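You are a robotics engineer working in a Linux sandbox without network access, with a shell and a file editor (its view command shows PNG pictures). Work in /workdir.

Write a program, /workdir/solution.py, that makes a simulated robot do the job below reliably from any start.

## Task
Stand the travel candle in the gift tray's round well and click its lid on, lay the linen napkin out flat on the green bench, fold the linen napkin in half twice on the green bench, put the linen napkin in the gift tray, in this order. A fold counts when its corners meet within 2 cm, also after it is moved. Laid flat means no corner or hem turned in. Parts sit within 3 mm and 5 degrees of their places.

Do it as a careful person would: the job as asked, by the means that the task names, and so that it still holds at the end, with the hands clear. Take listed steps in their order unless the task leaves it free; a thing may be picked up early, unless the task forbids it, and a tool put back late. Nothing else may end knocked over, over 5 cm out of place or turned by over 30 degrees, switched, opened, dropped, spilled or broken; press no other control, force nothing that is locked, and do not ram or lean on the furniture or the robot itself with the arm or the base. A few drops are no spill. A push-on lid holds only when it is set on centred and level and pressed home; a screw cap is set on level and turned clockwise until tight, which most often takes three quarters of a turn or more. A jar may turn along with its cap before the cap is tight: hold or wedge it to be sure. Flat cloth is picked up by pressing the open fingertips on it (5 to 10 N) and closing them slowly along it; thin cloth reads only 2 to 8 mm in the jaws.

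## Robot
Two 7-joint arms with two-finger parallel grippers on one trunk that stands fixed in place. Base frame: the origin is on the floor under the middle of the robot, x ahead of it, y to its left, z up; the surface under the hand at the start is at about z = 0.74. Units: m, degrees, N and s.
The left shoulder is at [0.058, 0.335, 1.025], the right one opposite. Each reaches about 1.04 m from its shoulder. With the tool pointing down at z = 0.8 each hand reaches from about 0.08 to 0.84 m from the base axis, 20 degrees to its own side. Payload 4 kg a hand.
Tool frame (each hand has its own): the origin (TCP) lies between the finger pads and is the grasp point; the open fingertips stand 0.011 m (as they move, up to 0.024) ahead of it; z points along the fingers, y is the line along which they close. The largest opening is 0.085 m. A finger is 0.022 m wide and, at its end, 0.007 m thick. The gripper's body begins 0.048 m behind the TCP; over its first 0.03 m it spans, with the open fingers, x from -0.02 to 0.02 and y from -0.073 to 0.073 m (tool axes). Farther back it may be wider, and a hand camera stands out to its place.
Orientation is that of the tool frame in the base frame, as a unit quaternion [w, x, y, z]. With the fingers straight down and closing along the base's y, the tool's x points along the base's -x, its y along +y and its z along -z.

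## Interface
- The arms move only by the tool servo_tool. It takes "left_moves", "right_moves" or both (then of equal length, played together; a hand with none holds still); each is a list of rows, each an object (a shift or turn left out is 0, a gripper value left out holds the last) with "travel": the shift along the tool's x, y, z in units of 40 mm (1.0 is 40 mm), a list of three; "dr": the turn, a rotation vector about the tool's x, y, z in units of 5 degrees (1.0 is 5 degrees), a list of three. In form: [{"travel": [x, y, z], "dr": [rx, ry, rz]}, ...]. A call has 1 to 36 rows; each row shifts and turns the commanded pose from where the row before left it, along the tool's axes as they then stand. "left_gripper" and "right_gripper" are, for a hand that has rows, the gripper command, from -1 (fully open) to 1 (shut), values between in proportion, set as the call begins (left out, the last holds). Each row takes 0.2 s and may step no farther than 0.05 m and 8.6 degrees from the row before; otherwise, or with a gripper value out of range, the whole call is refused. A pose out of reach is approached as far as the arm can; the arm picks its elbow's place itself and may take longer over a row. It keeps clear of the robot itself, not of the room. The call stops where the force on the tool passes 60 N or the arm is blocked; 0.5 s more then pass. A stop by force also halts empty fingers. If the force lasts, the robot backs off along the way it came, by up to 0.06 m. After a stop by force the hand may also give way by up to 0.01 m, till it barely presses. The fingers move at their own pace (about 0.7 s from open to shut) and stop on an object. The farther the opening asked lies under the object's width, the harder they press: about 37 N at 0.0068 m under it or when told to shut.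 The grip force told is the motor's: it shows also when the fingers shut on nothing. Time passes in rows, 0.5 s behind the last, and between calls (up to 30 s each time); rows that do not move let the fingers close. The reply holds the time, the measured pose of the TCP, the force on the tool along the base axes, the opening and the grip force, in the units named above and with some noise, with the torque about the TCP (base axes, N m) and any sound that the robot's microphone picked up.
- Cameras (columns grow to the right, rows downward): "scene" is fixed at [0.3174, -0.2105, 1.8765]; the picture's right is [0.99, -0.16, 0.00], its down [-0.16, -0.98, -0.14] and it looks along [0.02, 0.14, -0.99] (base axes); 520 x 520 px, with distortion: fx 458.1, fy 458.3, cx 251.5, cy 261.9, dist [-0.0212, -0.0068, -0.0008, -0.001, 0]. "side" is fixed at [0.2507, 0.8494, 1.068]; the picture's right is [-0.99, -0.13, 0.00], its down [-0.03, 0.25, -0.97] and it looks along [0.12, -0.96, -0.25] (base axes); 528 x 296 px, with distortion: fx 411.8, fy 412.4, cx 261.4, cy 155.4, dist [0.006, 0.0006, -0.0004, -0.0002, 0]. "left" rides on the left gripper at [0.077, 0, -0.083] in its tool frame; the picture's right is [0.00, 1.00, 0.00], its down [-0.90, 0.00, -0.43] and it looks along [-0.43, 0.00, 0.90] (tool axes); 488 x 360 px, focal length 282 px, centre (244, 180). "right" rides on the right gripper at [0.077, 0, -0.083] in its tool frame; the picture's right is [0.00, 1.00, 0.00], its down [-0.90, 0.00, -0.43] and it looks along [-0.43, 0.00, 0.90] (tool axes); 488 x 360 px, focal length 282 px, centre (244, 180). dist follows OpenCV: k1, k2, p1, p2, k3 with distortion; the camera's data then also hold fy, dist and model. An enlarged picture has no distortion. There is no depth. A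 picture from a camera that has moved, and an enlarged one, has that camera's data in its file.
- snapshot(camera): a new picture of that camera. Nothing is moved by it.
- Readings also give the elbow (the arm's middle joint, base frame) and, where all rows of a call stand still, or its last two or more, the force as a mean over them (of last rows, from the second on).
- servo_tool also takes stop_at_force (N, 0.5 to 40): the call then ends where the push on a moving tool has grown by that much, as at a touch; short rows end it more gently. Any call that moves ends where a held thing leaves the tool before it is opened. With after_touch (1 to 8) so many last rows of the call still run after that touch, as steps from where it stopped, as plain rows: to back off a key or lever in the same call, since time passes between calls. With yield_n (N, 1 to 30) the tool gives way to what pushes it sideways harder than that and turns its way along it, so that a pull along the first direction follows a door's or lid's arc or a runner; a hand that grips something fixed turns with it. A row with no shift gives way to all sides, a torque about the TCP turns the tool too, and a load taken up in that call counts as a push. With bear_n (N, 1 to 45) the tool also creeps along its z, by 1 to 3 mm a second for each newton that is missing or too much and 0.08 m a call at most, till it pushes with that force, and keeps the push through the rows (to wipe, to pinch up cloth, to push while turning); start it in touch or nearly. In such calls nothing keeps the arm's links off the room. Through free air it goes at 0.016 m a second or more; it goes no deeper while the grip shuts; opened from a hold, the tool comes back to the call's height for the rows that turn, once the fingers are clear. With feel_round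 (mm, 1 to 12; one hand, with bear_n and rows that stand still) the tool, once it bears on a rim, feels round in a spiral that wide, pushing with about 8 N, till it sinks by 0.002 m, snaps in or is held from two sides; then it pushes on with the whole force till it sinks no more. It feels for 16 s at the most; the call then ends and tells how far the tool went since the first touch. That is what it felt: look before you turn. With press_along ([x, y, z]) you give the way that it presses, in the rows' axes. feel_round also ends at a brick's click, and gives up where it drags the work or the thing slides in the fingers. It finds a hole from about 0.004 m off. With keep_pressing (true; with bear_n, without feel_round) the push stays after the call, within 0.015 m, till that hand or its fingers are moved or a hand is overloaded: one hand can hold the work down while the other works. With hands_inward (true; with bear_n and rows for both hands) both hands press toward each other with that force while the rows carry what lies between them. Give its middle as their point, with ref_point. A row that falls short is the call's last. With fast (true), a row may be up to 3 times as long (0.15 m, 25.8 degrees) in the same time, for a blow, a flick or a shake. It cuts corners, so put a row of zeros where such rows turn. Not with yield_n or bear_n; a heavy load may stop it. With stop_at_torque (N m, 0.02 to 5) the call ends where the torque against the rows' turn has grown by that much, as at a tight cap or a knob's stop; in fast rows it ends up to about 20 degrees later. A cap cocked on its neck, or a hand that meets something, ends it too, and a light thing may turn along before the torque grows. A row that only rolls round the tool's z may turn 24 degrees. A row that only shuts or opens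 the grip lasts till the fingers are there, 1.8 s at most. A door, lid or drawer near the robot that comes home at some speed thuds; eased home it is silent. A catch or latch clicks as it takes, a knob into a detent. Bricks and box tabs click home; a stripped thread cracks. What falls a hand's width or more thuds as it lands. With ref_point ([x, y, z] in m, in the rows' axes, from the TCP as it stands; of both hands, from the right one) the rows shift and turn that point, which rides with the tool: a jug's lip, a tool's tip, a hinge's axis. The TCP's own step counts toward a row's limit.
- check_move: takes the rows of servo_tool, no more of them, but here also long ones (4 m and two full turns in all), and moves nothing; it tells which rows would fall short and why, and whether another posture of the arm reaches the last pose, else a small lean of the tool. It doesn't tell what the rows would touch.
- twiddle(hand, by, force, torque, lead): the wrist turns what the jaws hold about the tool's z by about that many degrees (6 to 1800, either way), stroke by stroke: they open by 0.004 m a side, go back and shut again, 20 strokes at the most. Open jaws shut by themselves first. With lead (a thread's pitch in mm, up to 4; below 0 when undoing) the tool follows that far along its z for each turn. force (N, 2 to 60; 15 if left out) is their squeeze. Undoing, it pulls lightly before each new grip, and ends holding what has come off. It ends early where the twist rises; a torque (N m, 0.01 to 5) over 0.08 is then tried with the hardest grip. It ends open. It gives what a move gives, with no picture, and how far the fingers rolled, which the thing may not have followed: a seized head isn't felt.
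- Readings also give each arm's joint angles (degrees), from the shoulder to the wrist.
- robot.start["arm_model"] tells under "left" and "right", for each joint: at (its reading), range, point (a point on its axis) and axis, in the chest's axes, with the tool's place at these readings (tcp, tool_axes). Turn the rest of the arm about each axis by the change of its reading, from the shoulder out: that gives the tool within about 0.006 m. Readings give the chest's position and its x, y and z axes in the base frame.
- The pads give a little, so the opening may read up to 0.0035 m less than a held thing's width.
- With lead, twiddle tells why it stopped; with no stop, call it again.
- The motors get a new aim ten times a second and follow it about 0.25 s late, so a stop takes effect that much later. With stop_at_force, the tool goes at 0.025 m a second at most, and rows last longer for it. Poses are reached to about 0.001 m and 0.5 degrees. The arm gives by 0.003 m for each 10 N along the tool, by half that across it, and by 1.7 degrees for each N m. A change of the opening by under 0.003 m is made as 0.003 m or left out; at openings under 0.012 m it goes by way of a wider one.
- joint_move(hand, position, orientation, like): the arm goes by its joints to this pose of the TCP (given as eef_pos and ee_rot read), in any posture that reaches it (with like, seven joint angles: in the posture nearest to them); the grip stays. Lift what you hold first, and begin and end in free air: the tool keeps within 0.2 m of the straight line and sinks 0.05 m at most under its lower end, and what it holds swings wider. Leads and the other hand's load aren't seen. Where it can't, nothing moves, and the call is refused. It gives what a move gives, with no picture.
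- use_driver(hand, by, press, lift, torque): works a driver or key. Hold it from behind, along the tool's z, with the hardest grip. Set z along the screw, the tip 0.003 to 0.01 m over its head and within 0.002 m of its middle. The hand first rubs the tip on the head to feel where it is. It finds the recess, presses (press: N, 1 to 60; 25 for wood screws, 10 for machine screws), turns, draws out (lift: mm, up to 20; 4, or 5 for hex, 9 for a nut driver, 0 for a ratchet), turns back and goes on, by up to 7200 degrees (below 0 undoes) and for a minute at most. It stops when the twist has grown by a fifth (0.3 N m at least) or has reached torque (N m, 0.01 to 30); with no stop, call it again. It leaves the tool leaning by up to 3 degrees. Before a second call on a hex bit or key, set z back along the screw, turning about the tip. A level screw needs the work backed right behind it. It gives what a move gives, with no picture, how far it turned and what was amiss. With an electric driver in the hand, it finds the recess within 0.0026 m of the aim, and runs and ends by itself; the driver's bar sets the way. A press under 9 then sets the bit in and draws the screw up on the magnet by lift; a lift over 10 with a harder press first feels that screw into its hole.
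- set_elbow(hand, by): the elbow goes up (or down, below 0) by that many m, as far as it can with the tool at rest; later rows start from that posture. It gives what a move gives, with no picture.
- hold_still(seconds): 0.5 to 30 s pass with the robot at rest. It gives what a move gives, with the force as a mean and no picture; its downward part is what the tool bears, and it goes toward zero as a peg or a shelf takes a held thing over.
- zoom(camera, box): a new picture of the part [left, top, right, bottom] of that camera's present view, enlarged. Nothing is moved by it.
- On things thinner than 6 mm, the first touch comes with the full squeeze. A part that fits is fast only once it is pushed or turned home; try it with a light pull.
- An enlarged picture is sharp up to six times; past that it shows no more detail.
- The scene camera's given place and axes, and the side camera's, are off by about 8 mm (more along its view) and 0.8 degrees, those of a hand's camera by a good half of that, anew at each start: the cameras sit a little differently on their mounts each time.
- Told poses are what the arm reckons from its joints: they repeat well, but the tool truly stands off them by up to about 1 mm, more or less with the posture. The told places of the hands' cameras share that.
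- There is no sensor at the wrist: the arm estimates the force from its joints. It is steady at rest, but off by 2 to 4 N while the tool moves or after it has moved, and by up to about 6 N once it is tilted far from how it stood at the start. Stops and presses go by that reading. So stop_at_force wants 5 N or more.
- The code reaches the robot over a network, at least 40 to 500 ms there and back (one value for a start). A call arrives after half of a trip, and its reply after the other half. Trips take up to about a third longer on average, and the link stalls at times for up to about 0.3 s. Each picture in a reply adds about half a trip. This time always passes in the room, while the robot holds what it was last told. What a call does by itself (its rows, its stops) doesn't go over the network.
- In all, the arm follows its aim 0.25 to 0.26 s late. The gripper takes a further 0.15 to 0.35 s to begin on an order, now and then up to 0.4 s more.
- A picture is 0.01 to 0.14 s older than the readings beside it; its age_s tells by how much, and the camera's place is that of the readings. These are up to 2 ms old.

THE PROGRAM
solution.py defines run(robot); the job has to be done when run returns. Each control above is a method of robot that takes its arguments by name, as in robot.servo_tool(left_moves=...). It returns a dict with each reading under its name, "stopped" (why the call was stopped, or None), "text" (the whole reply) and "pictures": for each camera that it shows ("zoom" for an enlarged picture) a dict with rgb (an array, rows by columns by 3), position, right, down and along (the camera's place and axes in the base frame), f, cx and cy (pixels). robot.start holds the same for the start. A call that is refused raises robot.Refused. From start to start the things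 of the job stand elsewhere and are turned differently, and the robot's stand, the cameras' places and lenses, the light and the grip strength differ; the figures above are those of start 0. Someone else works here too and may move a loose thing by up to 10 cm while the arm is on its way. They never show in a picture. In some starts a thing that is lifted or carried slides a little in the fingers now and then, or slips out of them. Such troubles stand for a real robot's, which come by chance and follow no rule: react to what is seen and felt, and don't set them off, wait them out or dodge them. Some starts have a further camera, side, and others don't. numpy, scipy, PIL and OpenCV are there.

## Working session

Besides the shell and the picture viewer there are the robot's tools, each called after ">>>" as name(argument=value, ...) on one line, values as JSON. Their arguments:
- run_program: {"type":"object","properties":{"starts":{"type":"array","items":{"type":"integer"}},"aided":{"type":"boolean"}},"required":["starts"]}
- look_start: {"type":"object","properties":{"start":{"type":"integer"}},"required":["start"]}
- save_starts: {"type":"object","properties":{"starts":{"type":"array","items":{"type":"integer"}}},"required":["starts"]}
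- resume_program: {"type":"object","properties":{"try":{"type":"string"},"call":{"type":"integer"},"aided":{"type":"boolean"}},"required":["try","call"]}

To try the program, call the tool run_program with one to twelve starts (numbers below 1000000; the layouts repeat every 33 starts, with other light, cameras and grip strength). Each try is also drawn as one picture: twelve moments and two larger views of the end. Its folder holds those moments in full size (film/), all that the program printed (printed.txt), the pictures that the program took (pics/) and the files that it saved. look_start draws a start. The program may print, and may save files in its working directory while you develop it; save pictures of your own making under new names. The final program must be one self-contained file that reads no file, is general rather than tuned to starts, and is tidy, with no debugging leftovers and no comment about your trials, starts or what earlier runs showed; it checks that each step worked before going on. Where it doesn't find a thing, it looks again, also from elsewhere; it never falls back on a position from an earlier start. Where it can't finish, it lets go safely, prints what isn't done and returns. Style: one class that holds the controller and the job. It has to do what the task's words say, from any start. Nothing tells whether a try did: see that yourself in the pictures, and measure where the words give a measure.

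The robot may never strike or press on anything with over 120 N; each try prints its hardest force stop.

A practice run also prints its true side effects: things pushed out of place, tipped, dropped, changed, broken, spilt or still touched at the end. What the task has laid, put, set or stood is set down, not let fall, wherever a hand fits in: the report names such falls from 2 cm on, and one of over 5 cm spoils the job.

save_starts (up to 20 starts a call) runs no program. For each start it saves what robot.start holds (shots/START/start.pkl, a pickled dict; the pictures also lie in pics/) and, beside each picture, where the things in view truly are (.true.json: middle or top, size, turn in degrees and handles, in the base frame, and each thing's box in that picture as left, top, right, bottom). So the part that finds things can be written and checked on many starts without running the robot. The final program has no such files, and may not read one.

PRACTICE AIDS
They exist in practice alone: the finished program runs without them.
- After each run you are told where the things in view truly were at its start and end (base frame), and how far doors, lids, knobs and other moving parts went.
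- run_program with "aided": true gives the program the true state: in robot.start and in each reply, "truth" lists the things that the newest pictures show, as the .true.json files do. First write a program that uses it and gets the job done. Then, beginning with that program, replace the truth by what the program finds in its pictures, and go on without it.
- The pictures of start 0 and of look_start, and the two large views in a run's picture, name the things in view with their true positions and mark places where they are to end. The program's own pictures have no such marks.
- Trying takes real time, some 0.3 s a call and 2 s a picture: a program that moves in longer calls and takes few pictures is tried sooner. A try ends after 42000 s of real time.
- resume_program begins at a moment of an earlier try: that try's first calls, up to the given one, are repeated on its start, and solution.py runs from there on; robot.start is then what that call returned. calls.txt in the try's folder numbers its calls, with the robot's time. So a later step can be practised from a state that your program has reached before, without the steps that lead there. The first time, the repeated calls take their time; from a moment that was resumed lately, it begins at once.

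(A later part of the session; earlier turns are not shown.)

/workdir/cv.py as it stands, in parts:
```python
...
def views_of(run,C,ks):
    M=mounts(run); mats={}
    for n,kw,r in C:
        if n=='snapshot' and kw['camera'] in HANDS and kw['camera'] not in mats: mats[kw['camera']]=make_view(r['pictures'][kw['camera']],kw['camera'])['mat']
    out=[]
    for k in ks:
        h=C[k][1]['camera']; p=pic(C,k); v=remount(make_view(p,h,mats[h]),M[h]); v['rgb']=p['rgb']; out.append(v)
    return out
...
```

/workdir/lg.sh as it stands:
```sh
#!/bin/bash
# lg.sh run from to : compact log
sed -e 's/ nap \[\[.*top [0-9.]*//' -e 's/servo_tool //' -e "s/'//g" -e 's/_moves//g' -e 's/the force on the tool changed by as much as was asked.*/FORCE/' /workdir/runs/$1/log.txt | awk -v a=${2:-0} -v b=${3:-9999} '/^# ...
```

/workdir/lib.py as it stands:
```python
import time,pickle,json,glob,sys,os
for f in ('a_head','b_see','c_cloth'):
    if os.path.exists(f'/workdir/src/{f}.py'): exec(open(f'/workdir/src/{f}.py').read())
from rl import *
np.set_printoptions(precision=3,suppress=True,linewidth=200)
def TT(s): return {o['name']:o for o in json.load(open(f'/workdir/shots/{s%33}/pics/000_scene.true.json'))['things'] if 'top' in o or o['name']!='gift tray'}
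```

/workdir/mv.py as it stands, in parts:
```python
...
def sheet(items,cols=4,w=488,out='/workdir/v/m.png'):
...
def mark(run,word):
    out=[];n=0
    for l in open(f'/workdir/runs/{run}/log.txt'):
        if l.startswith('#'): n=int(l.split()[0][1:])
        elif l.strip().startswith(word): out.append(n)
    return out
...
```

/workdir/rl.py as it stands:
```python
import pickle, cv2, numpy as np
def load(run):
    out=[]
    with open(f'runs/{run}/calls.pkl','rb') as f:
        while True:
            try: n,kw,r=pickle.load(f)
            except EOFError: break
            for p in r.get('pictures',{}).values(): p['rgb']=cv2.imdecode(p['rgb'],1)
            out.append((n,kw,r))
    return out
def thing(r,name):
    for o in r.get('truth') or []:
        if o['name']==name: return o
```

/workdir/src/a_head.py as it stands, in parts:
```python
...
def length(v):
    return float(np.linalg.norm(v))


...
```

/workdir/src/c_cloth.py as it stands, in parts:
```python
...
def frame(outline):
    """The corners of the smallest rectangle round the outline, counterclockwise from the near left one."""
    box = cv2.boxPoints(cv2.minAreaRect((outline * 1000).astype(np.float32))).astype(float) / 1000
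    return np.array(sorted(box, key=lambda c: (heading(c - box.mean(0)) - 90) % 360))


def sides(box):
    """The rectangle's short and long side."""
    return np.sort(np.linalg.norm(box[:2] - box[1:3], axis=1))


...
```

```bash
cd /workdir && cat > an2.py <<'E'
from lib import *
from mv import sheet
D=[d for f in sorted(glob.glob('ds/01[12]*.pkl')) for d in pickle.load(open(f,'rb'))]
items=[]
for n,d in enumerate(D):
    T=d['T']
    if T['lies_open']<0.9: continue
    o=d['napkin']['outline']; b=frame(o); c=np.array(T['own_corners'])
    s=''
    for i in range(4):
        k=np.linalg.norm(b-c[i,:2],axis=1).argmin(); off=length(b[k]-c[i,:2]); h=np.linalg.norm(o-b[k],axis=1).min()
        s+=f' | {i}:{"NF"[int(c[i,0]>d["mid"][0])]}{"RL"[int(c[i,1]>d["mid"][1])]} off{off*1e3:3.0f} h{h*1e3:3.0f} z{(c[i,2]-.74)*1e3:3.0f}'
    print(d['run'][:3],d['run'][9:].rjust(2),d['k'],'way',{None:' d',1.:'+1',-1.:'-1'}[d['way']],np.round(sides(b)*1e3).astype(int),T['lies_open'],'top%.0f'%((T['top_z']-.74)*1e3),s)
E
python an2.py
```

```text
011  0 192 way -1 [326 334] 0.91 top27  | 0:NR off 13 h 10 z  1 | 1:FR off 10 h  9 z 13 | 2:FL off  6 h  9 z  1 | 3:NL off  5 h  6 z  1
011  0 213 way +1 [326 333] 0.91 top25  | 0:NR off  7 h  7 z  1 | 1:FR off  5 h  5 z  4 | 2:FL off 55 h 27 z  1 | 3:NL off  5 h  5 z  1
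011  0 235 way -1 [324 334] 0.91 top28  | 0:NR off  9 h  9 z  1 | 1:FR off  3 h  4 z  6 | 2:FL off  3 h  6 z  1 | 3:NL off  6 h  7 z  1
011  0 256 way +1 [326 336] 0.96 top14  | 0:NR off  5 h  6 z  1 | 1:FR off  2 h  3 z  4 | 2:FL off  7 h 10 z  1 | 3:NL off  7 h  8 z  1
011 10 181 way -1 [331 334] 0.95 top18  | 0:FL off  3 h  5 z  1 | 1:NL off  4 h  6 z  1 | 2:NR off 12 h 12 z 16 | 3:FR off  9 h 11 z  1
011 12 157 way +1 [323 335] 0.93 top15  | 0:NL off  4 h  5 z  1 | 1:NR off 13 h 15 z  1 | 2:FR off  1 h  4 z  1 | 3:FL off  4 h  7 z  1
011 12 179 way -1 [327 337] 0.93 top21  | 0:NL off  4 h  5 z  1 | 1:NR off  9 h 12 z  1 | 2:FR off  5 h  8 z  1 | 3:FL off  3 h  5 z  1
011 12 200 way +1 [328 337] 0.93 top17  | 0:NL off  5 h  5 z  1 | 1:NR off  6 h  9 z  1 | 2:FR off  7 h  9 z  1 | 3:FL off  4 h  4 z  1
011 12 242 way +1 [331 338] 0.94 top15  | 0:NR off  6 h  8 z  1 | 1:FR off  8 h 12 z  1 | 2:FL off  3 h  4 z  1 | 3:NL off 10 h 11 z  2
011 14 175 way -1 [325 334] 0.91 top18  | 0:NL off  3 h  5 z  1 | 1:NR off  6 h  8 z  1 | 2:FR off 13 h 13 z  1 | 3:FL off  5 h  7 z  1
011 16 174 way -1 [335 337] 0.91 top16  | 0:FL off  6 h  3 z  1 | 1:FR off 13 h 13 z  1 | 2:NR off  9 h 10 z  1 | 3:NL off 18 h 21 z  1
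011 16 217 way -1 [322 339] 0.93 top17  | 0:FL off 12 h  6 z 10 | 1:FR off  9 h  7 z  1 | 2:NR off  8 h  9 z  1 | 3:NL off 13 h 14 z  1
011 16 260 way -1 [326 340] 0.92 top18  | 0:FL off  8 h  5 z 11 | 1:FR off 13 h 12 z  1 | 2:NR off  6 h  8 z  1 | 3:NL off 12 h 16 z  1
011  2 159 way -1 [325 338] 0.91 top21  | 0:FR off  4 h  5 z  1 | 1:NR off 11 h  9 z  1 | 2:NL off  4 h  7 z  1 | 3:FL off 14 h 16 z  2
011  2 180 way +1 [325 339] 0.94 top14  | 0:FR off  6 h  7 z  1 | 1:NR off  6 h  6 z  3 | 2:NL off  3 h  8 z  1 | 3:FL off  3 h  5 z  2
011  2 201 way -1 [324 339] 0.93 top18  | 0:FL off  4 h  5 z  1 | 1:FR off  7 h  7 z  2 | 2:NR off  7 h  7 z  1 | 3:NL off 16 h 16 z  3
011  2 222 way +1 [325 339] 0.94 top18  | 0:FL off  7 h  8 z  1 | 1:FR off 15 h 13 z  2 | 2:NR off  6 h  7 z  1 | 3:NL off  9 h  9 z 11
011  2 265 way +1 [328 340] 0.94 top17  | 0:FL off  3 h  5 z  1 | 1:FR off 11 h 11 z  2 | 2:NR off  7 h  8 z  1 | 3:NL off 11 h 11 z 13
011 22 157 way +1 [332 338] 0.97 top11  | 0:NR off  2 h  4 z  1 | 1:FR off 25 h 17 z  1 | 2:FL off  7 h  9 z  1 | 3:NL off 15 h 14 z 11
011 22 179 way -1 [328 339] 0.92 top26  | 0:NR off  8 h  8 z  1 | 1:FR off 10 h 11 z  1 | 2:FL off  5 h  7 z  1 | 3:NL off 14 h 12 z  2
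011 22 200 way +1 [328 338] 0.96 top9  | 0:NR off  3 h  4 z  1 | 1:FR off  6 h  7 z  1 | 2:FL off  4 h  6 z  1 | 3:NL off  8 h  8 z  9
011 22 222 way -1 [327 339] 0.93 top21  | 0:NR off  4 h  5 z  1 | 1:FR off  6 h  8 z  1 | 2:FL off  5 h  6 z  1 | 3:NL off 10 h 10 z  3
011 22 243 way +1 [332 339] 0.98 top11  | 0:NR off  3 h  6 z  1 | 1:FR off  5 h  6 z  1 | 2:FL off  8 h  9 z  1 | 3:NL off  7 h  8 z  9
011 24 229 way -1 [335 337] 0.96 top8  | 0:NR off  4 h  3 z  1 | 1:NL off  6 h  7 z  4 | 2:FL off  1 h  3 z  1 | 3:FR off 11 h 11 z  1
011 28 177 way -1 [330 334] 0.91 top14  | 0:NR off 11 h 12 z  1 | 1:FR off 14 h 14 z  1 | 2:FL off 11 h 12 z  1 | 3:NL off 15 h 16 z  1
011 28 220 way -1 [330 340] 0.95 top14  | 0:NR off  2 h  4 z  1 | 1:FR off 16 h 15 z  1 | 2:FL off  4 h  4 z  1 | 3:NL off 13 h 14 z  1
011 30 119 way -1 [328 334] 0.91 top26  | 0:FR off  4 h  6 z  1 | 1:NR off  6 h  7 z  2 | 2:NL off  9 h  8 z  1 | 3:FL off 11 h 14 z  2
011 30 140 way +1 [323 339] 0.94 top12  | 0:FR off  2 h  3 z  1 | 1:NR off  6 h  9 z  2 | 2:NL off  4 h  6 z  1 | 3:FL off 12 h 15 z  1
011 30 161 way -1 [336 337] 0.9 top19  | 0:NR off  6 h  7 z  1 | 1:NL off 58 h 40 z  1 | 2:FL off  5 h  7 z  1 | 3:FR off 10 h 12 z  2
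011 30 182 way +1 [326 337] 0.97 top13  | 0:NR off  2 h  3 z  1 | 1:NL off 19 h 15 z 11 | 2:FL off  1 h  4 z  1 | 3:FR off  4 h  6 z  1
011 30 191 way  d [326 338] 0.97 top13  | 0:NR off  2 h  4 z  1 | 1:NL off 19 h 15 z 11 | 2:FL off  2 h  5 z  1 | 3:FR off  5 h  7 z  1
011  4 176 way -1 [326 334] 0.91 top28  | 0:NR off  5 h  6 z  1 | 1:FR off 10 h 11 z  1 | 2:FL off  3 h  6 z  1 | 3:NL off  7 h  8 z  1
011  4 197 way +1 [325 336] 0.97 top13  | 0:NR off  6 h  7 z  1 | 1:FR off  3 h  5 z  1 | 2:FL off  2 h  5 z  1 | 3:NL off  7 h  7 z  1
011  4 219 way -1 [318 337] 0.91 top27  | 0:NR off  7 h  7 z  1 | 1:FR off  5 h  7 z  1 | 2:FL off  4 h  6 z  1 | 3:NL off  9 h  9 z  1
011  4 240 way +1 [330 336] 0.95 top17  | 0:NR off  4 h  5 z  2 | 1:FR off  4 h  6 z  1 | 2:FL off  4 h  6 z  1 | 3:NL off  7 h  8 z  1
011  6 221 way +1 [326 341] 0.93 top23  | 0:FL off  4 h  5 z  1 | 1:FR off 11 h 11 z  1 | 2:NR off  5 h  5 z  3 | 3:NL off 18 h 18 z  1
011  6 264 way +1 [322 346] 0.95 top13  | 0:FL off  3 h  4 z  1 | 1:FR off 12 h 11 z  1 | 2:NR off  4 h  5 z  1 | 3:NL off 18 h 18 z  9
012  0 223 way +1 [331 338] 0.99 top10  | 0:FL off  4 h  6 z  1 | 1:NL off 10 h 13 z  1 | 2:NR off  7 h  8 z  8 | 3:FR off  2 h  4 z  1
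012  0 235 way  d [337 337] 0.99 top6  | 0:FL off  5 h  7 z  1 | 1:NL off  5 h  9 z  1 | 2:NR off  4 h  5 z  5 | 3:FR off  3 h  5 z  1
012  1 237 way -1 [336 346] 0.93 top20  | 0:FL off 13 h 11 z  2 | 1:FR off 12 h 13 z  4 | 2:NR off 45 h 43 z  1 | 3:NL off 15 h 13 z  3
012  1 259 way +1 [327 340] 0.95 top16  | 0:FL off 22 h 21 z  1 | 1:FR off  2 h  3 z  4 | 2:NR off  1 h  3 z  1 | 3:NL off  8 h  8 z  4
012  1 271 way  d [343 345] 0.99 top10  | 0:FL off 26 h 23 z  1 | 1:FR off 10 h  9 z  4 | 2:NR off  4 h 11 z  1 | 3:NL off 10 h 10 z  4
012  1 283 way  d [338 342] 0.99 top7  | 0:FL off 15 h 12 z  1 | 1:FR off  2 h  5 z  4 | 2:NR off  1 h  3 z  1 | 3:NL off  7 h  6 z  4
012 10 241 way -1 [336 337] 0.97 top12  | 0:FR off  3 h  6 z  1 | 1:NR off  9 h  9 z  5 | 2:NL off  3 h  3 z  1 | 3:FL off 12 h 14 z  1
012 10 244 way  d [335 336] 0.97 top12  | 0:FR off  3 h  5 z  1 | 1:NR off  9 h 10 z  5 | 2:NL off  3 h  3 z  1 | 3:FL off 11 h 15 z  1
012 13 139 way -1 [330 335] 0.94 top15  | 0:NL off  3 h  5 z  1 | 1:FL off 13 h 13 z  1 | 2:FR off  7 h  9 z  1 | 3:NR off  5 h  5 z  1
012 13 298 way +1 [334 337] 0.97 top8  | 0:FR off  5 h  4 z  1 | 1:NR off 10 h 13 z  1 | 2:NL off  7 h 11 z  1 | 3:FL off 10 h 10 z  1
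012 19 193 way -1 [338 340] 0.98 top11  | 0:NL off  6 h  7 z  1 | 1:FL off 16 h 18 z  1 | 2:FR off  8 h  8 z 11 | 3:NR off  5 h  6 z  1
012  3 159 way +1 [332 334] 0.91 top20  | 0:FL off  8 h  7 z  1 | 1:NL off 31 h 22 z  1 | 2:NR off  2 h  3 z  1 | 3:FR off 67 h 38 z  2
012  3 171 way  d [336 339] 0.99 top13  | 0:FL off 10 h  8 z  1 | 1:NL off 27 h 19 z  1 | 2:NR off  3 h  3 z  1 | 3:FR off 10 h  7 z 13
012  3 183 way  d [336 339] 1.0 top7  | 0:FL off  6 h  7 z  1 | 1:NL off 28 h 20 z  1 | 2:NR off  2 h  3 z  1 | 3:FR off  7 h  4 z  5
012  3 202 way +1 [305 339] 0.9 top10  | 0:NL off  7 h  8 z  4 | 1:FL off 33 h  5 z  2 | 2:FR off 37 h  4 z  3 | 3:NR off 27 h 20 z  1
012  3 212 way  d [306 339] 0.9 top10  | 0:NL off  3 h  5 z  4 | 1:FL off 33 h  6 z  2 | 2:FR off 37 h  4 z  3 | 3:NR off 25 h 17 z  1
012  3 224 way  d [306 340] 0.91 top8  | 0:NL off  6 h  7 z  4 | 1:FL off 36 h  6 z  2 | 2:FR off 37 h  4 z  2 | 3:NR off 27 h 18 z  1
012  3 265 way -1 [336 339] 0.99 top18  | 0:FL off  6 h  8 z  1 | 1:NL off 25 h 16 z  0 | 2:NR off  7 h  4 z  1 | 3:FR off 24 h 16 z 18
012  3 277 way  d [340 340] 1.0 top14  | 0:FL off  5 h  6 z  1 | 1:NL off 26 h 18 z  1 | 2:NR off  7 h  8 z  1 | 3:FR off 18 h 12 z 14
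012  3 289 way  d [340 341] 1.0 top14  | 0:FL off  8 h  8 z  1 | 1:NL off 26 h 19 z  1 | 2:NR off  5 h  5 z  1 | 3:FR off 19 h 13 z 14
012  4 242 way +1 [336 337] 0.96 top20  | 0:FL off 21 h 21 z  1 | 1:FR off  4 h  5 z  1 | 2:NR off 13 h 15 z  1 | 3:NL off 25 h 23 z 15
012  4 254 way  d [337 339] 0.99 top9  | 0:FL off  8 h 10 z  1 | 1:FR off  4 h  5 z  1 | 2:NR off  7 h  9 z  1 | 3:NL off  9 h 12 z  2
012  4 266 way  d [337 338] 1.0 top8  | 0:FL off  6 h  8 z  1 | 1:FR off  3 h  4 z  1 | 2:NR off  7 h  9 z  1 | 3:NL off 10 h 11 z  2
012  5 234 way +1 [336 338] 0.91 top27  | 0:NL off  5 h  6 z  1 | 1:FL off  9 h  9 z  3 | 2:FR off 29 h 30 z  1 | 3:NR off 15 h 12 z 16
012  5 246 way  d [340 344] 1.0 top10  | 0:NL off  7 h 12 z  1 | 1:FL off  6 h  5 z  4 | 2:FR off 13 h 14 z  1 | 3:NR off 13 h 10 z 10
012  5 258 way  d [339 341] 1.0 top10  | 0:NL off  6 h  7 z  1 | 1:FL off  3 h  3 z  4 | 2:FR off  6 h  9 z  1 | 3:NR off  8 h  5 z 10
012  9 230 way  d [306 338] 0.9 top11  | 0:NL off  4 h  5 z  1 | 1:FL off 32 h  5 z  2 | 2:FR off 32 h  3 z  6 | 3:NR off  8 h  9 z  1
012  9 242 way  d [305 340] 0.91 top11  | 0:NL off  4 h  6 z  1 | 1:FL off 33 h  4 z  2 | 2:FR off 31 h  4 z  7 | 3:NR off  9 h 11 z  1
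012  9 265 way -1 [335 339] 0.97 top19  | 0:NL off  8 h  8 z  1 | 1:FL off  9 h  9 z  7 | 2:FR off  2 h  4 z  1 | 3:NR off  6 h  7 z  1
```

```bash
cd /workdir && ./lg.sh 012_start1 214 400 150 | cut -c1-150 | sed -e 's/orientation.*like[^}]*//' -e 's/|.*//' | head -190
```

```text
#214 snapshot {camera: right} real 1
    SEE
    STATE 0.2742 0.3426 0.0081 0.84
    CHOICE 5.845 5.1304 -1
#215 joint_move {hand: left, position: [0.56, 0.163, 0.89], 
#216 joint_move {hand: right, position: [0.558, -0.155, 0.89], 
#217 {left: 2, right: 2, left_gripper: -0.082, right_gripper: -0.082} real 3 t=495.6 
#218 {left: 2, right: 2} real 2 t=496.6 
#219 {left: 2, right: 2} real 3 t=497.5 
#220 {left: 6, right: 6, bear_n: 8} real 9 t=499.3 
#221 {left: 2, right: 2, bear_n: 8, left_gripper: 1.0, right_gripper: 1.0} real 64 t=505.1 
#222 {left: 1, right: 1} real 13 t=505.9 
    W 0.0024 0.0024
#223 {left: 10, right: 10} real 61 t=508.5 
#224 {left: 36, right: 36, stop_at_force: 5} real 30 t=510.9 
    half 0.1599
#225 {left: 7, right: 7} real 33 t=513.0 
#226 {left: 17, right: 17} real 70 t=517.0 
#227 {left: 6, right: 6} real 35 t=518.8 
#228 {left: 4, right: 4, bear_n: 6} real 30 t=520.2 
#229 {left: 4, right: 4, bear_n: 6, left_gripper: -0.082, right_gripper: -0.082} real 27 t=521.6 
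#230 {left: 6, right: 6, bear_n: 6} real 27 t=523.4 
#231 {left: 1, right: 1, left_gripper: -0.082, right_gripper: -0.082} real 12 t=524.2 
#232 {left: 3, right: 3} real 13 t=525.3 
#233 joint_move {hand: left, position: [0.661, 0.152, 1.06], 
#234 joint_move {hand: right, position: [0.661, -0.148, 1.06], 
#235 {left: 1, right: 1, left_gripper: -1.0, right_gripper: -1.0} real 4 t=538.7 
#236 snapshot {camera: left} real 1
#237 snapshot {camera: right} real 1
    SEE
    STATE 0.3356 0.3463 0.0431 0.93
    CHOICE 5.6406 4.5105 1
#238 joint_move {hand: left, position: [0.78, 0.109, 0.89], 
#239 joint_move {hand: right, position: [0.727, -0.178, 0.89], 
#240 {left: 3, right: 3, left_gripper: -0.082, right_gripper: -0.082} real 4 t=552.7 
#241 {left: 2, right: 2} real 3 t=553.8 
#242 {left: 1, right: 1} real 4 t=554.8 
#243 {left: 6, right: 6, bear_n: 8} real 13 t=556.5 
#244 {left: 2, right: 2, bear_n: 8, left_gripper: 1.0, right_gripper: 1.0} real 71 t=562.3 
#245 {left: 1, right: 1} real 14 t=563.1 
    W 0.002 0.0027
#246 {left: 16, right: 16} real 55 t=567.7 
#247 {left: 36, right: 36, stop_at_force: 5} real 21 t=569.3 
    half 0.1327
#248 {left: 17, right: 17} real 55 t=574.1 
#249 {left: 6, right: 6} real 21 t=575.8 
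#250 {left: 4, right: 4, bear_n: 6} real 17 t=577.2 
#251 {left: 4, right: 4, bear_n: 6, left_gripper: -0.082, right_gripper: -0.082} real 16 t=579.1 
#252 {left: 6, right: 6, bear_n: 6} real 12 t=580.9 
#253 {left: 1, right: 1, left_gripper: -0.082, right_gripper: -0.082} real 4 t=581.7 
#254 {left: 3, right: 3} real 7 t=583.8 
#255 joint_move {hand: left, position: [0.661, 0.152, 1.06], 
#256 joint_move {hand: right, position: [0.661, -0.148, 1.06], 
#257 {left: 1, right: 1, left_gripper: -1.0, right_gripper: -1.0} real 3 t=596.9 
#258 snapshot {camera: left} real 1
#259 snapshot {camera: right} real 1
    SEE
    STATE 0.3266 0.3397 0.0205 0.95
    DRAW -1
#260 joint_move {hand: left, position: [0.547, 0.169, 0.89], 
#261 joint_move {hand: right, position: [0.529, -0.122, 0.89], 
#262 {left: 2, right: 2, left_gripper: 1.0, right_gripper: 1.0} real 4 t=605.0 
#263 {left: 4, right: 4} real 9 t=607.1 
#264 {left: 6, right: 6, bear_n: 6} real 12 t=608.9 
#265 {left: 11, right: 11, bear_n: 6} real 20 t=611.7 
#266 {left: 3, right: 3} real 6 t=612.9 
#267 joint_move {hand: left, position: [0.618, 0.165, 1.06], 
#268 joint_move {hand: right, position: [0.618, -0.135, 1.06], 
#269 {left: 1, right: 1, left_gripper: -1.0, right_gripper: -1.0} real 3 t=620.4 
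#270 snapshot {camera: left} real 1
#271 snapshot {camera: right} real 1
    SEE
    STATE 0.3427 0.3432 0.0209 0.99
    DRAW 1
#272 joint_move {hand: left, position: [0.773, 0.151, 0.89], 
#273 joint_move {hand: right, position: [0.758, -0.144, 0.89], 
#274 {left: 2, right: 2, left_gripper: 1.0, right_gripper: 1.0} real 4 t=625.9 
#275 {left: 4, right: 4} real 6 t=627.3 
#276 {left: 6, right: 6, bear_n: 6} real 12 t=629.1 
#277 {left: 11, right: 11, bear_n: 6} real 20 t=631.9 
#278 {left: 3, right: 3} real 9 t=633.8 
#279 joint_move {hand: left, position: [0.685, 0.164, 1.06], 
#280 joint_move {hand: right, position: [0.685, -0.136, 1.06], 
#281 {left: 1, right: 1, left_gripper: -1.0, right_gripper: -1.0} real 6 t=641.0 
#282 snapshot {camera: left} real 1
#283 snapshot {camera: right} real 1
    SEE
    STATE 0.3382 0.3417 0.012 0.99
    FLAT 0.3399 (array([0.326, 0.47 , 0.335, 0.335, 0.473, 0.337]), 0.99, 0.747)
#284 joint_move {hand: right, position: [0.67, -0.15, 0.89], 
#285 {left: 8, right: 8, left_gripper: -0.082, right_gripper: -0.082} real 6 t=652.7 
#286 {left: 2, right: 2} real 3 t=653.7 
#287 {left: 2, right: 2} real 4 t=654.7 
#288 {left: 6, right: 6, bear_n: 8} real 13 t=656.5 
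#289 {left: 2, right: 2, bear_n: 8, left_gripper: 1.0, right_gripper: 1.0} real 88 t=662.2 
#290 {left: 1, right: 1} real 19 t=663.0 
    W 0.0041 0.0027
#291 {left: 8, right: 8} real 50 t=665.2 
#292 snapshot {camera: left} real 3
#293 {left: 15, right: 15} real 58 t=668.9 
#294 {left: 3, right: 3} real 16 t=670.1 
#295 {left: 17, right: 17} real 56 t=674.2 
#296 snapshot {camera: left} real 2
#297 {left: 1, right: 1, left_gripper: -0.082, right_gripper: -0.082} real 25 t=676.4 
#298 {left: 3, right: 3} real 9 t=677.6 
#299 joint_move {hand: left, position: [0.686, 0.132, 1.06], 
#300 joint_move {hand: right, position: [0.686, -0.168, 1.06], 
#301 {left: 1, right: 1, left_gripper: -1.0, right_gripper: -1.0} real 4 t=688.4 
#302 snapshot {camera: left} real 1
#303 snapshot {camera: right} real 1
    SEE
    FOLD1 [0.1662, 0.3397] 0.0099 (array([0.327, 0.334, 0.021, 0.008, 0.325, 0.331]), 0.51, 0.763)
#304 joint_move {hand: left, position: [0.654, 0.058, 0.89], 
#305 joint_move {hand: right, position: [0.721, -0.08, 0.89], 
#306 {left: 2, right: 2, left_gripper: -0.082, right_gripper: -0.082} real 3 t=694.7 
#307 {left: 2, right: 2} real 8 t=695.8 
#308 {left: 2, right: 2} real 11 t=696.8 
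#309 {left: 6, right: 6, bear_n: 8} real 19 t=698.6 
#310 {left: 2, right: 2, bear_n: 8, left_gripper: 1.0, right_gripper: 1.0} real 49 t=701.4 
#311 {left: 1, right: 1} real 19 t=702.1 
    W 0.0036 0.0024
#312 snapshot {camera: left} real 2
#313 {left: 8, right: 8} real 43 t=704.5 
#314 snapshot {camera: left} real 2
#315 {left: 7, right: 7} real 32 t=706.5 
#316 {left: 3, right: 3} real 17 t=707.7 
#317 {left: 17, right: 17} real 66 t=711.7 
#318 snapshot {camera: left} real 2
#319 {left: 1, right: 1, left_gripper: -0.082, right_gripper: -0.082} real 19 t=713.5 
#320 {left: 3, right: 3} real 7 t=714.6 
#321 joint_move {hand: left, position: [0.606, 0.152, 1.06], 
#322 joint_move {hand: right, position: [0.606, -0.148, 1.06], 
#323 {left: 1, right: 1, left_gripper: -1.0, right_gripper: -1.0} real 3 t=720.5 
#324 snapshot {camera: left} real 1
#325 snapshot {camera: right} real 1
    SEE
    FOLD2 [0.1734, 0.1744] 0.0164 (array([0.004, 0.013, 0.014, 0.009, 0.011, 0.01 ]), 0.26, 0.762)
#326 joint_move {hand: left, position: [0.506, 0.25, 1.1], 
#327 joint_move {hand: right, position: [0.506, -0.2, 1.1], 
#328 snapshot {camera: left} real 1
#329 snapshot {camera: right} real 1
#330 joint_move {hand: right, position: [0.648, -0.318, 1.1], 
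#331 snapshot {camera: right} real 1
#332 joint_move {hand: left, position: [0.36, 0.42, 1.0], }
#333 joint_move {hand: right, position: [0.539, 0.004, 0.89], 
#334 {right: 2, right_gripper: 0.012} real 4 t=773.0 
#335 {right: 2} real 5 t=774.2 
#336 {right: 3} real 8 t=775.4 
#337 {right: 7, bear_n: 8} real 19 t=777.4 
#338 snapshot {camera: right} real 1
#339 {right: 2, bear_n: 8, right_gripper: 0.2} real 20 t=779.0 
#340 {right: 2, bear_n: 8, right_gripper: 0.365} real 15 t=780.0 
#341 snapshot {camera: right} real 2
#342 {right: 2, bear_n: 8, right_gripper: 0.529} real 28 t=781.6 
#343 {right: 2, bear_n: 8, right_gripper: 1.0} real 36 t=783.2 
#344 snapshot {camera: right} real 2
#345 {right: 1} real 23 t=784.1 
#346 snapshot {camera: right} real 3
    W scoop 0.0041
#347 {right: 7} real 35 t=786.2 
#348 snapshot {camera: right} real 2
#349 {right: 11} real 41 t=789.1 
#350 {right: 3} real 19 t=790.3 
#351 {right: 16} real 65 t=794.1 
#352 {right: 5, bear_n: 5} real 28 t=795.7 
#353 snapshot {camera: right} real 2
#354 {right: 2, bear_n: 5, right_gripper: 0.708} real 16 t=796.8 
#355 {right: 2, bear_n: 5, right_gripper: 0.501} real 15 t=798.3 
#356 {right: 2, bear_n: 5, right_gripper: 0.294} real 14 t=799.8 
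#357 snapshot {camera: right} real 1
#358 {right: 3} real 9 t=801.1 
#359 joint_move {hand: left, position: [0.616, 0.153, 1.06], 
#360 joint_move {hand: right, position: [0.616, -0.147, 1.06], 
#361 {left: 1, right: 1, left_gripper: -1.0, right_gripper: -1.0} real 3 t=810.5 
#362 snapshot {camera: left} real 1
#363 snapshot {camera: right} real 1
    SEE
    MOVED [0.1768, 0.1795] 0.0241 (array([0.013, 0.028, 0.017, 0.024, 0.011, 0.034]), 0.26, 0.766)
#364 joint_move {hand: left, position: [0.36, 0.42, 1.0], }
#365 joint_move {hand: right, position: [0.552, 0.008, 0.89], 
#366 {right: 2, right_gripper: 0.012} real 3 t=820.4 
#367 {right: 2} real 2 t=821.6 
#368 {right: 2} real 3 t=822.6 
#369 {right: 7, bear_n: 8} real 8 t=824.5 
#370 snapshot {camera: right} real 1
#371 {right: 2, bear_n: 8, right_gripper: 0.2} real 11 t=826.1 
#372 {right: 2, bear_n: 8, right_gripper: 0.365} real 13 t=827.6 
#373 snapshot {camera: right} real 1
#374 {right: 2, bear_n: 8, right_gripper: 0.529} real 15 t=829.2 
#375 {right: 2, bear_n: 8, right_gripper: 1.0} real 21 t=830.9 
```

```bash
cd /workdir && cat > tr.py <<'E'
from cv import *
items=[]
for run in sys.argv[1:]:
    C=load(run); n=mark(run,'DONE')[0]; v=views_of(run,C,[n])[0]
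    T=thing(C[n][2],'gift tray'); print({k:T[k] for k in T if k!='box'})
    im=v['rgb']; items.append((run,np.clip(im*(230/np.percentile(im,99.5)),0,255).astype(np.uint8)))
    b=np.clip((v['blue']+0.3)/0.45,0,1); items.append(('blue',cv2.applyColorMap((b*255).astype(np.uint8),cv2.COLORMAP_TURBO)[...,::-1]))
sheet(items,4,488)
E
python tr.py 012_start1 012_start3 012_start4 012_start9
```

```text
{'name': 'gift tray', 'top': [0.682, -0.335, 0.745], 'size': [0.21, 0.216], 'yaw': -90.0}
{'name': 'gift tray', 'top': [0.532, -0.385, 0.745], 'size': [0.21, 0.216], 'yaw': -90.0}
{'name': 'gift tray', 'top': [0.432, -0.435, 0.745], 'size': [0.21, 0.216], 'yaw': -90.0}
{'name': 'gift tray', 'top': [0.532, -0.385, 0.745], 'size': [0.21, 0.216], 'yaw': -90.0}
```

View /workdir/v/m.png

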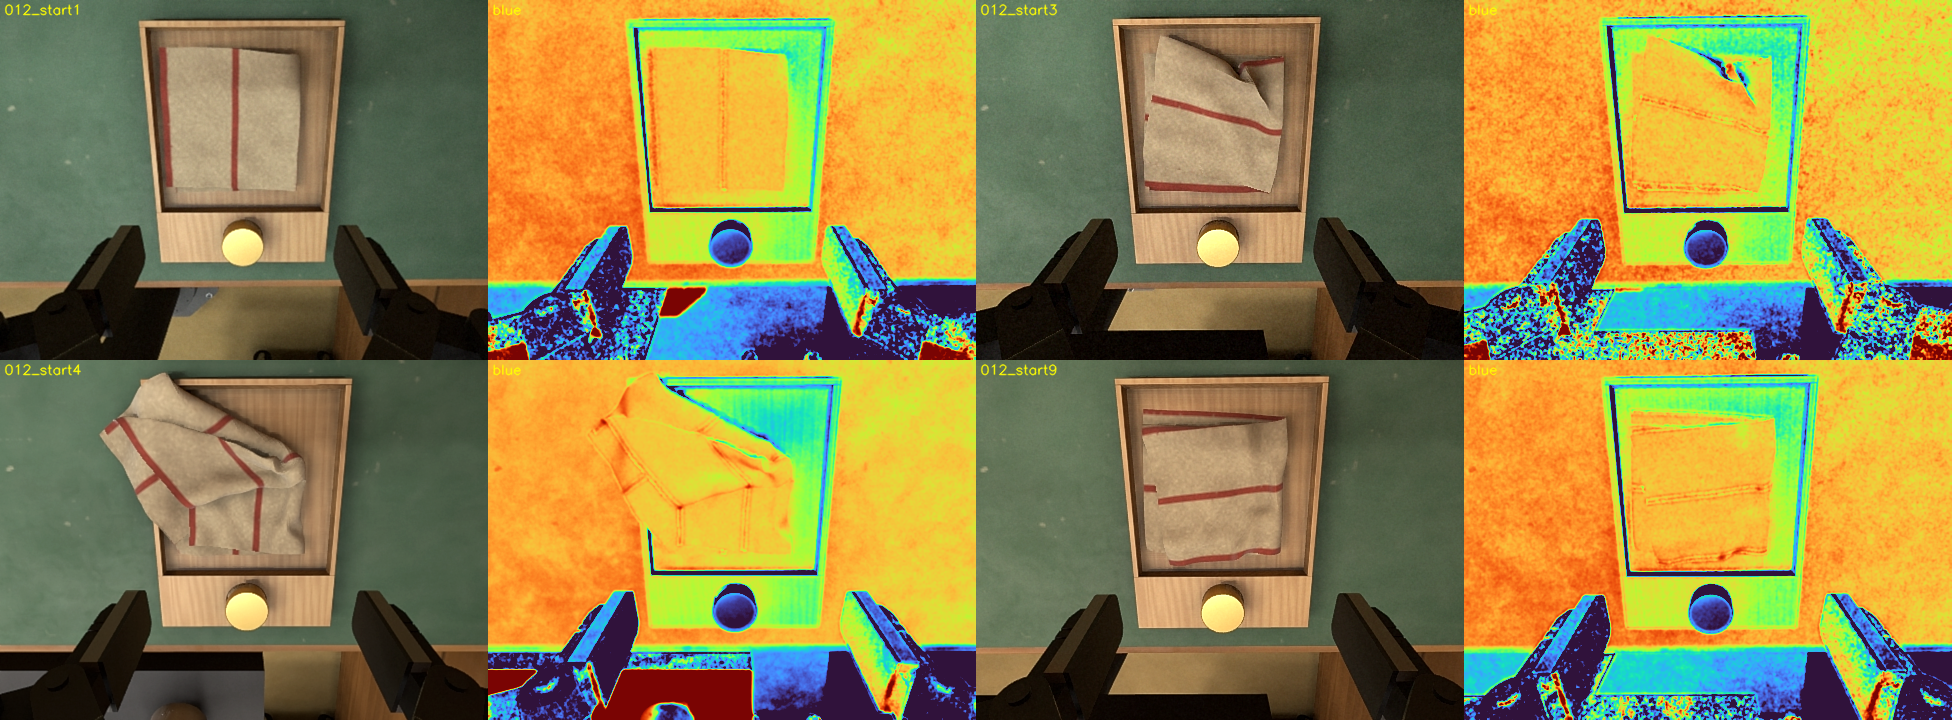

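```bash
cd /workdir && cat > tr.py <<'E'
from cv import *
items=[]
for run in sys.argv[1:]:
    C=load(run); n=mark(run,'DONE')[0]; v=views_of(run,C,[n])[0]
    for name,ch,lo,hi in (('warm',v['warm'],0.2,0.7),('w-b',v['warm']-v['blue'],0.2,0.9)):
        b=np.clip((ch-lo)/(hi-lo),0,1)[:300,90:400]; items.append((name,cv2.applyColorMap((b*255).astype(np.uint8),cv2.COLORMAP_TURBO)[...,::-1]))
sheet(items,6,320)
E
python tr.py 012_start1 012_start3 012_start4 012_start9 012_start0 012_start5
```

```text
(no output)
```

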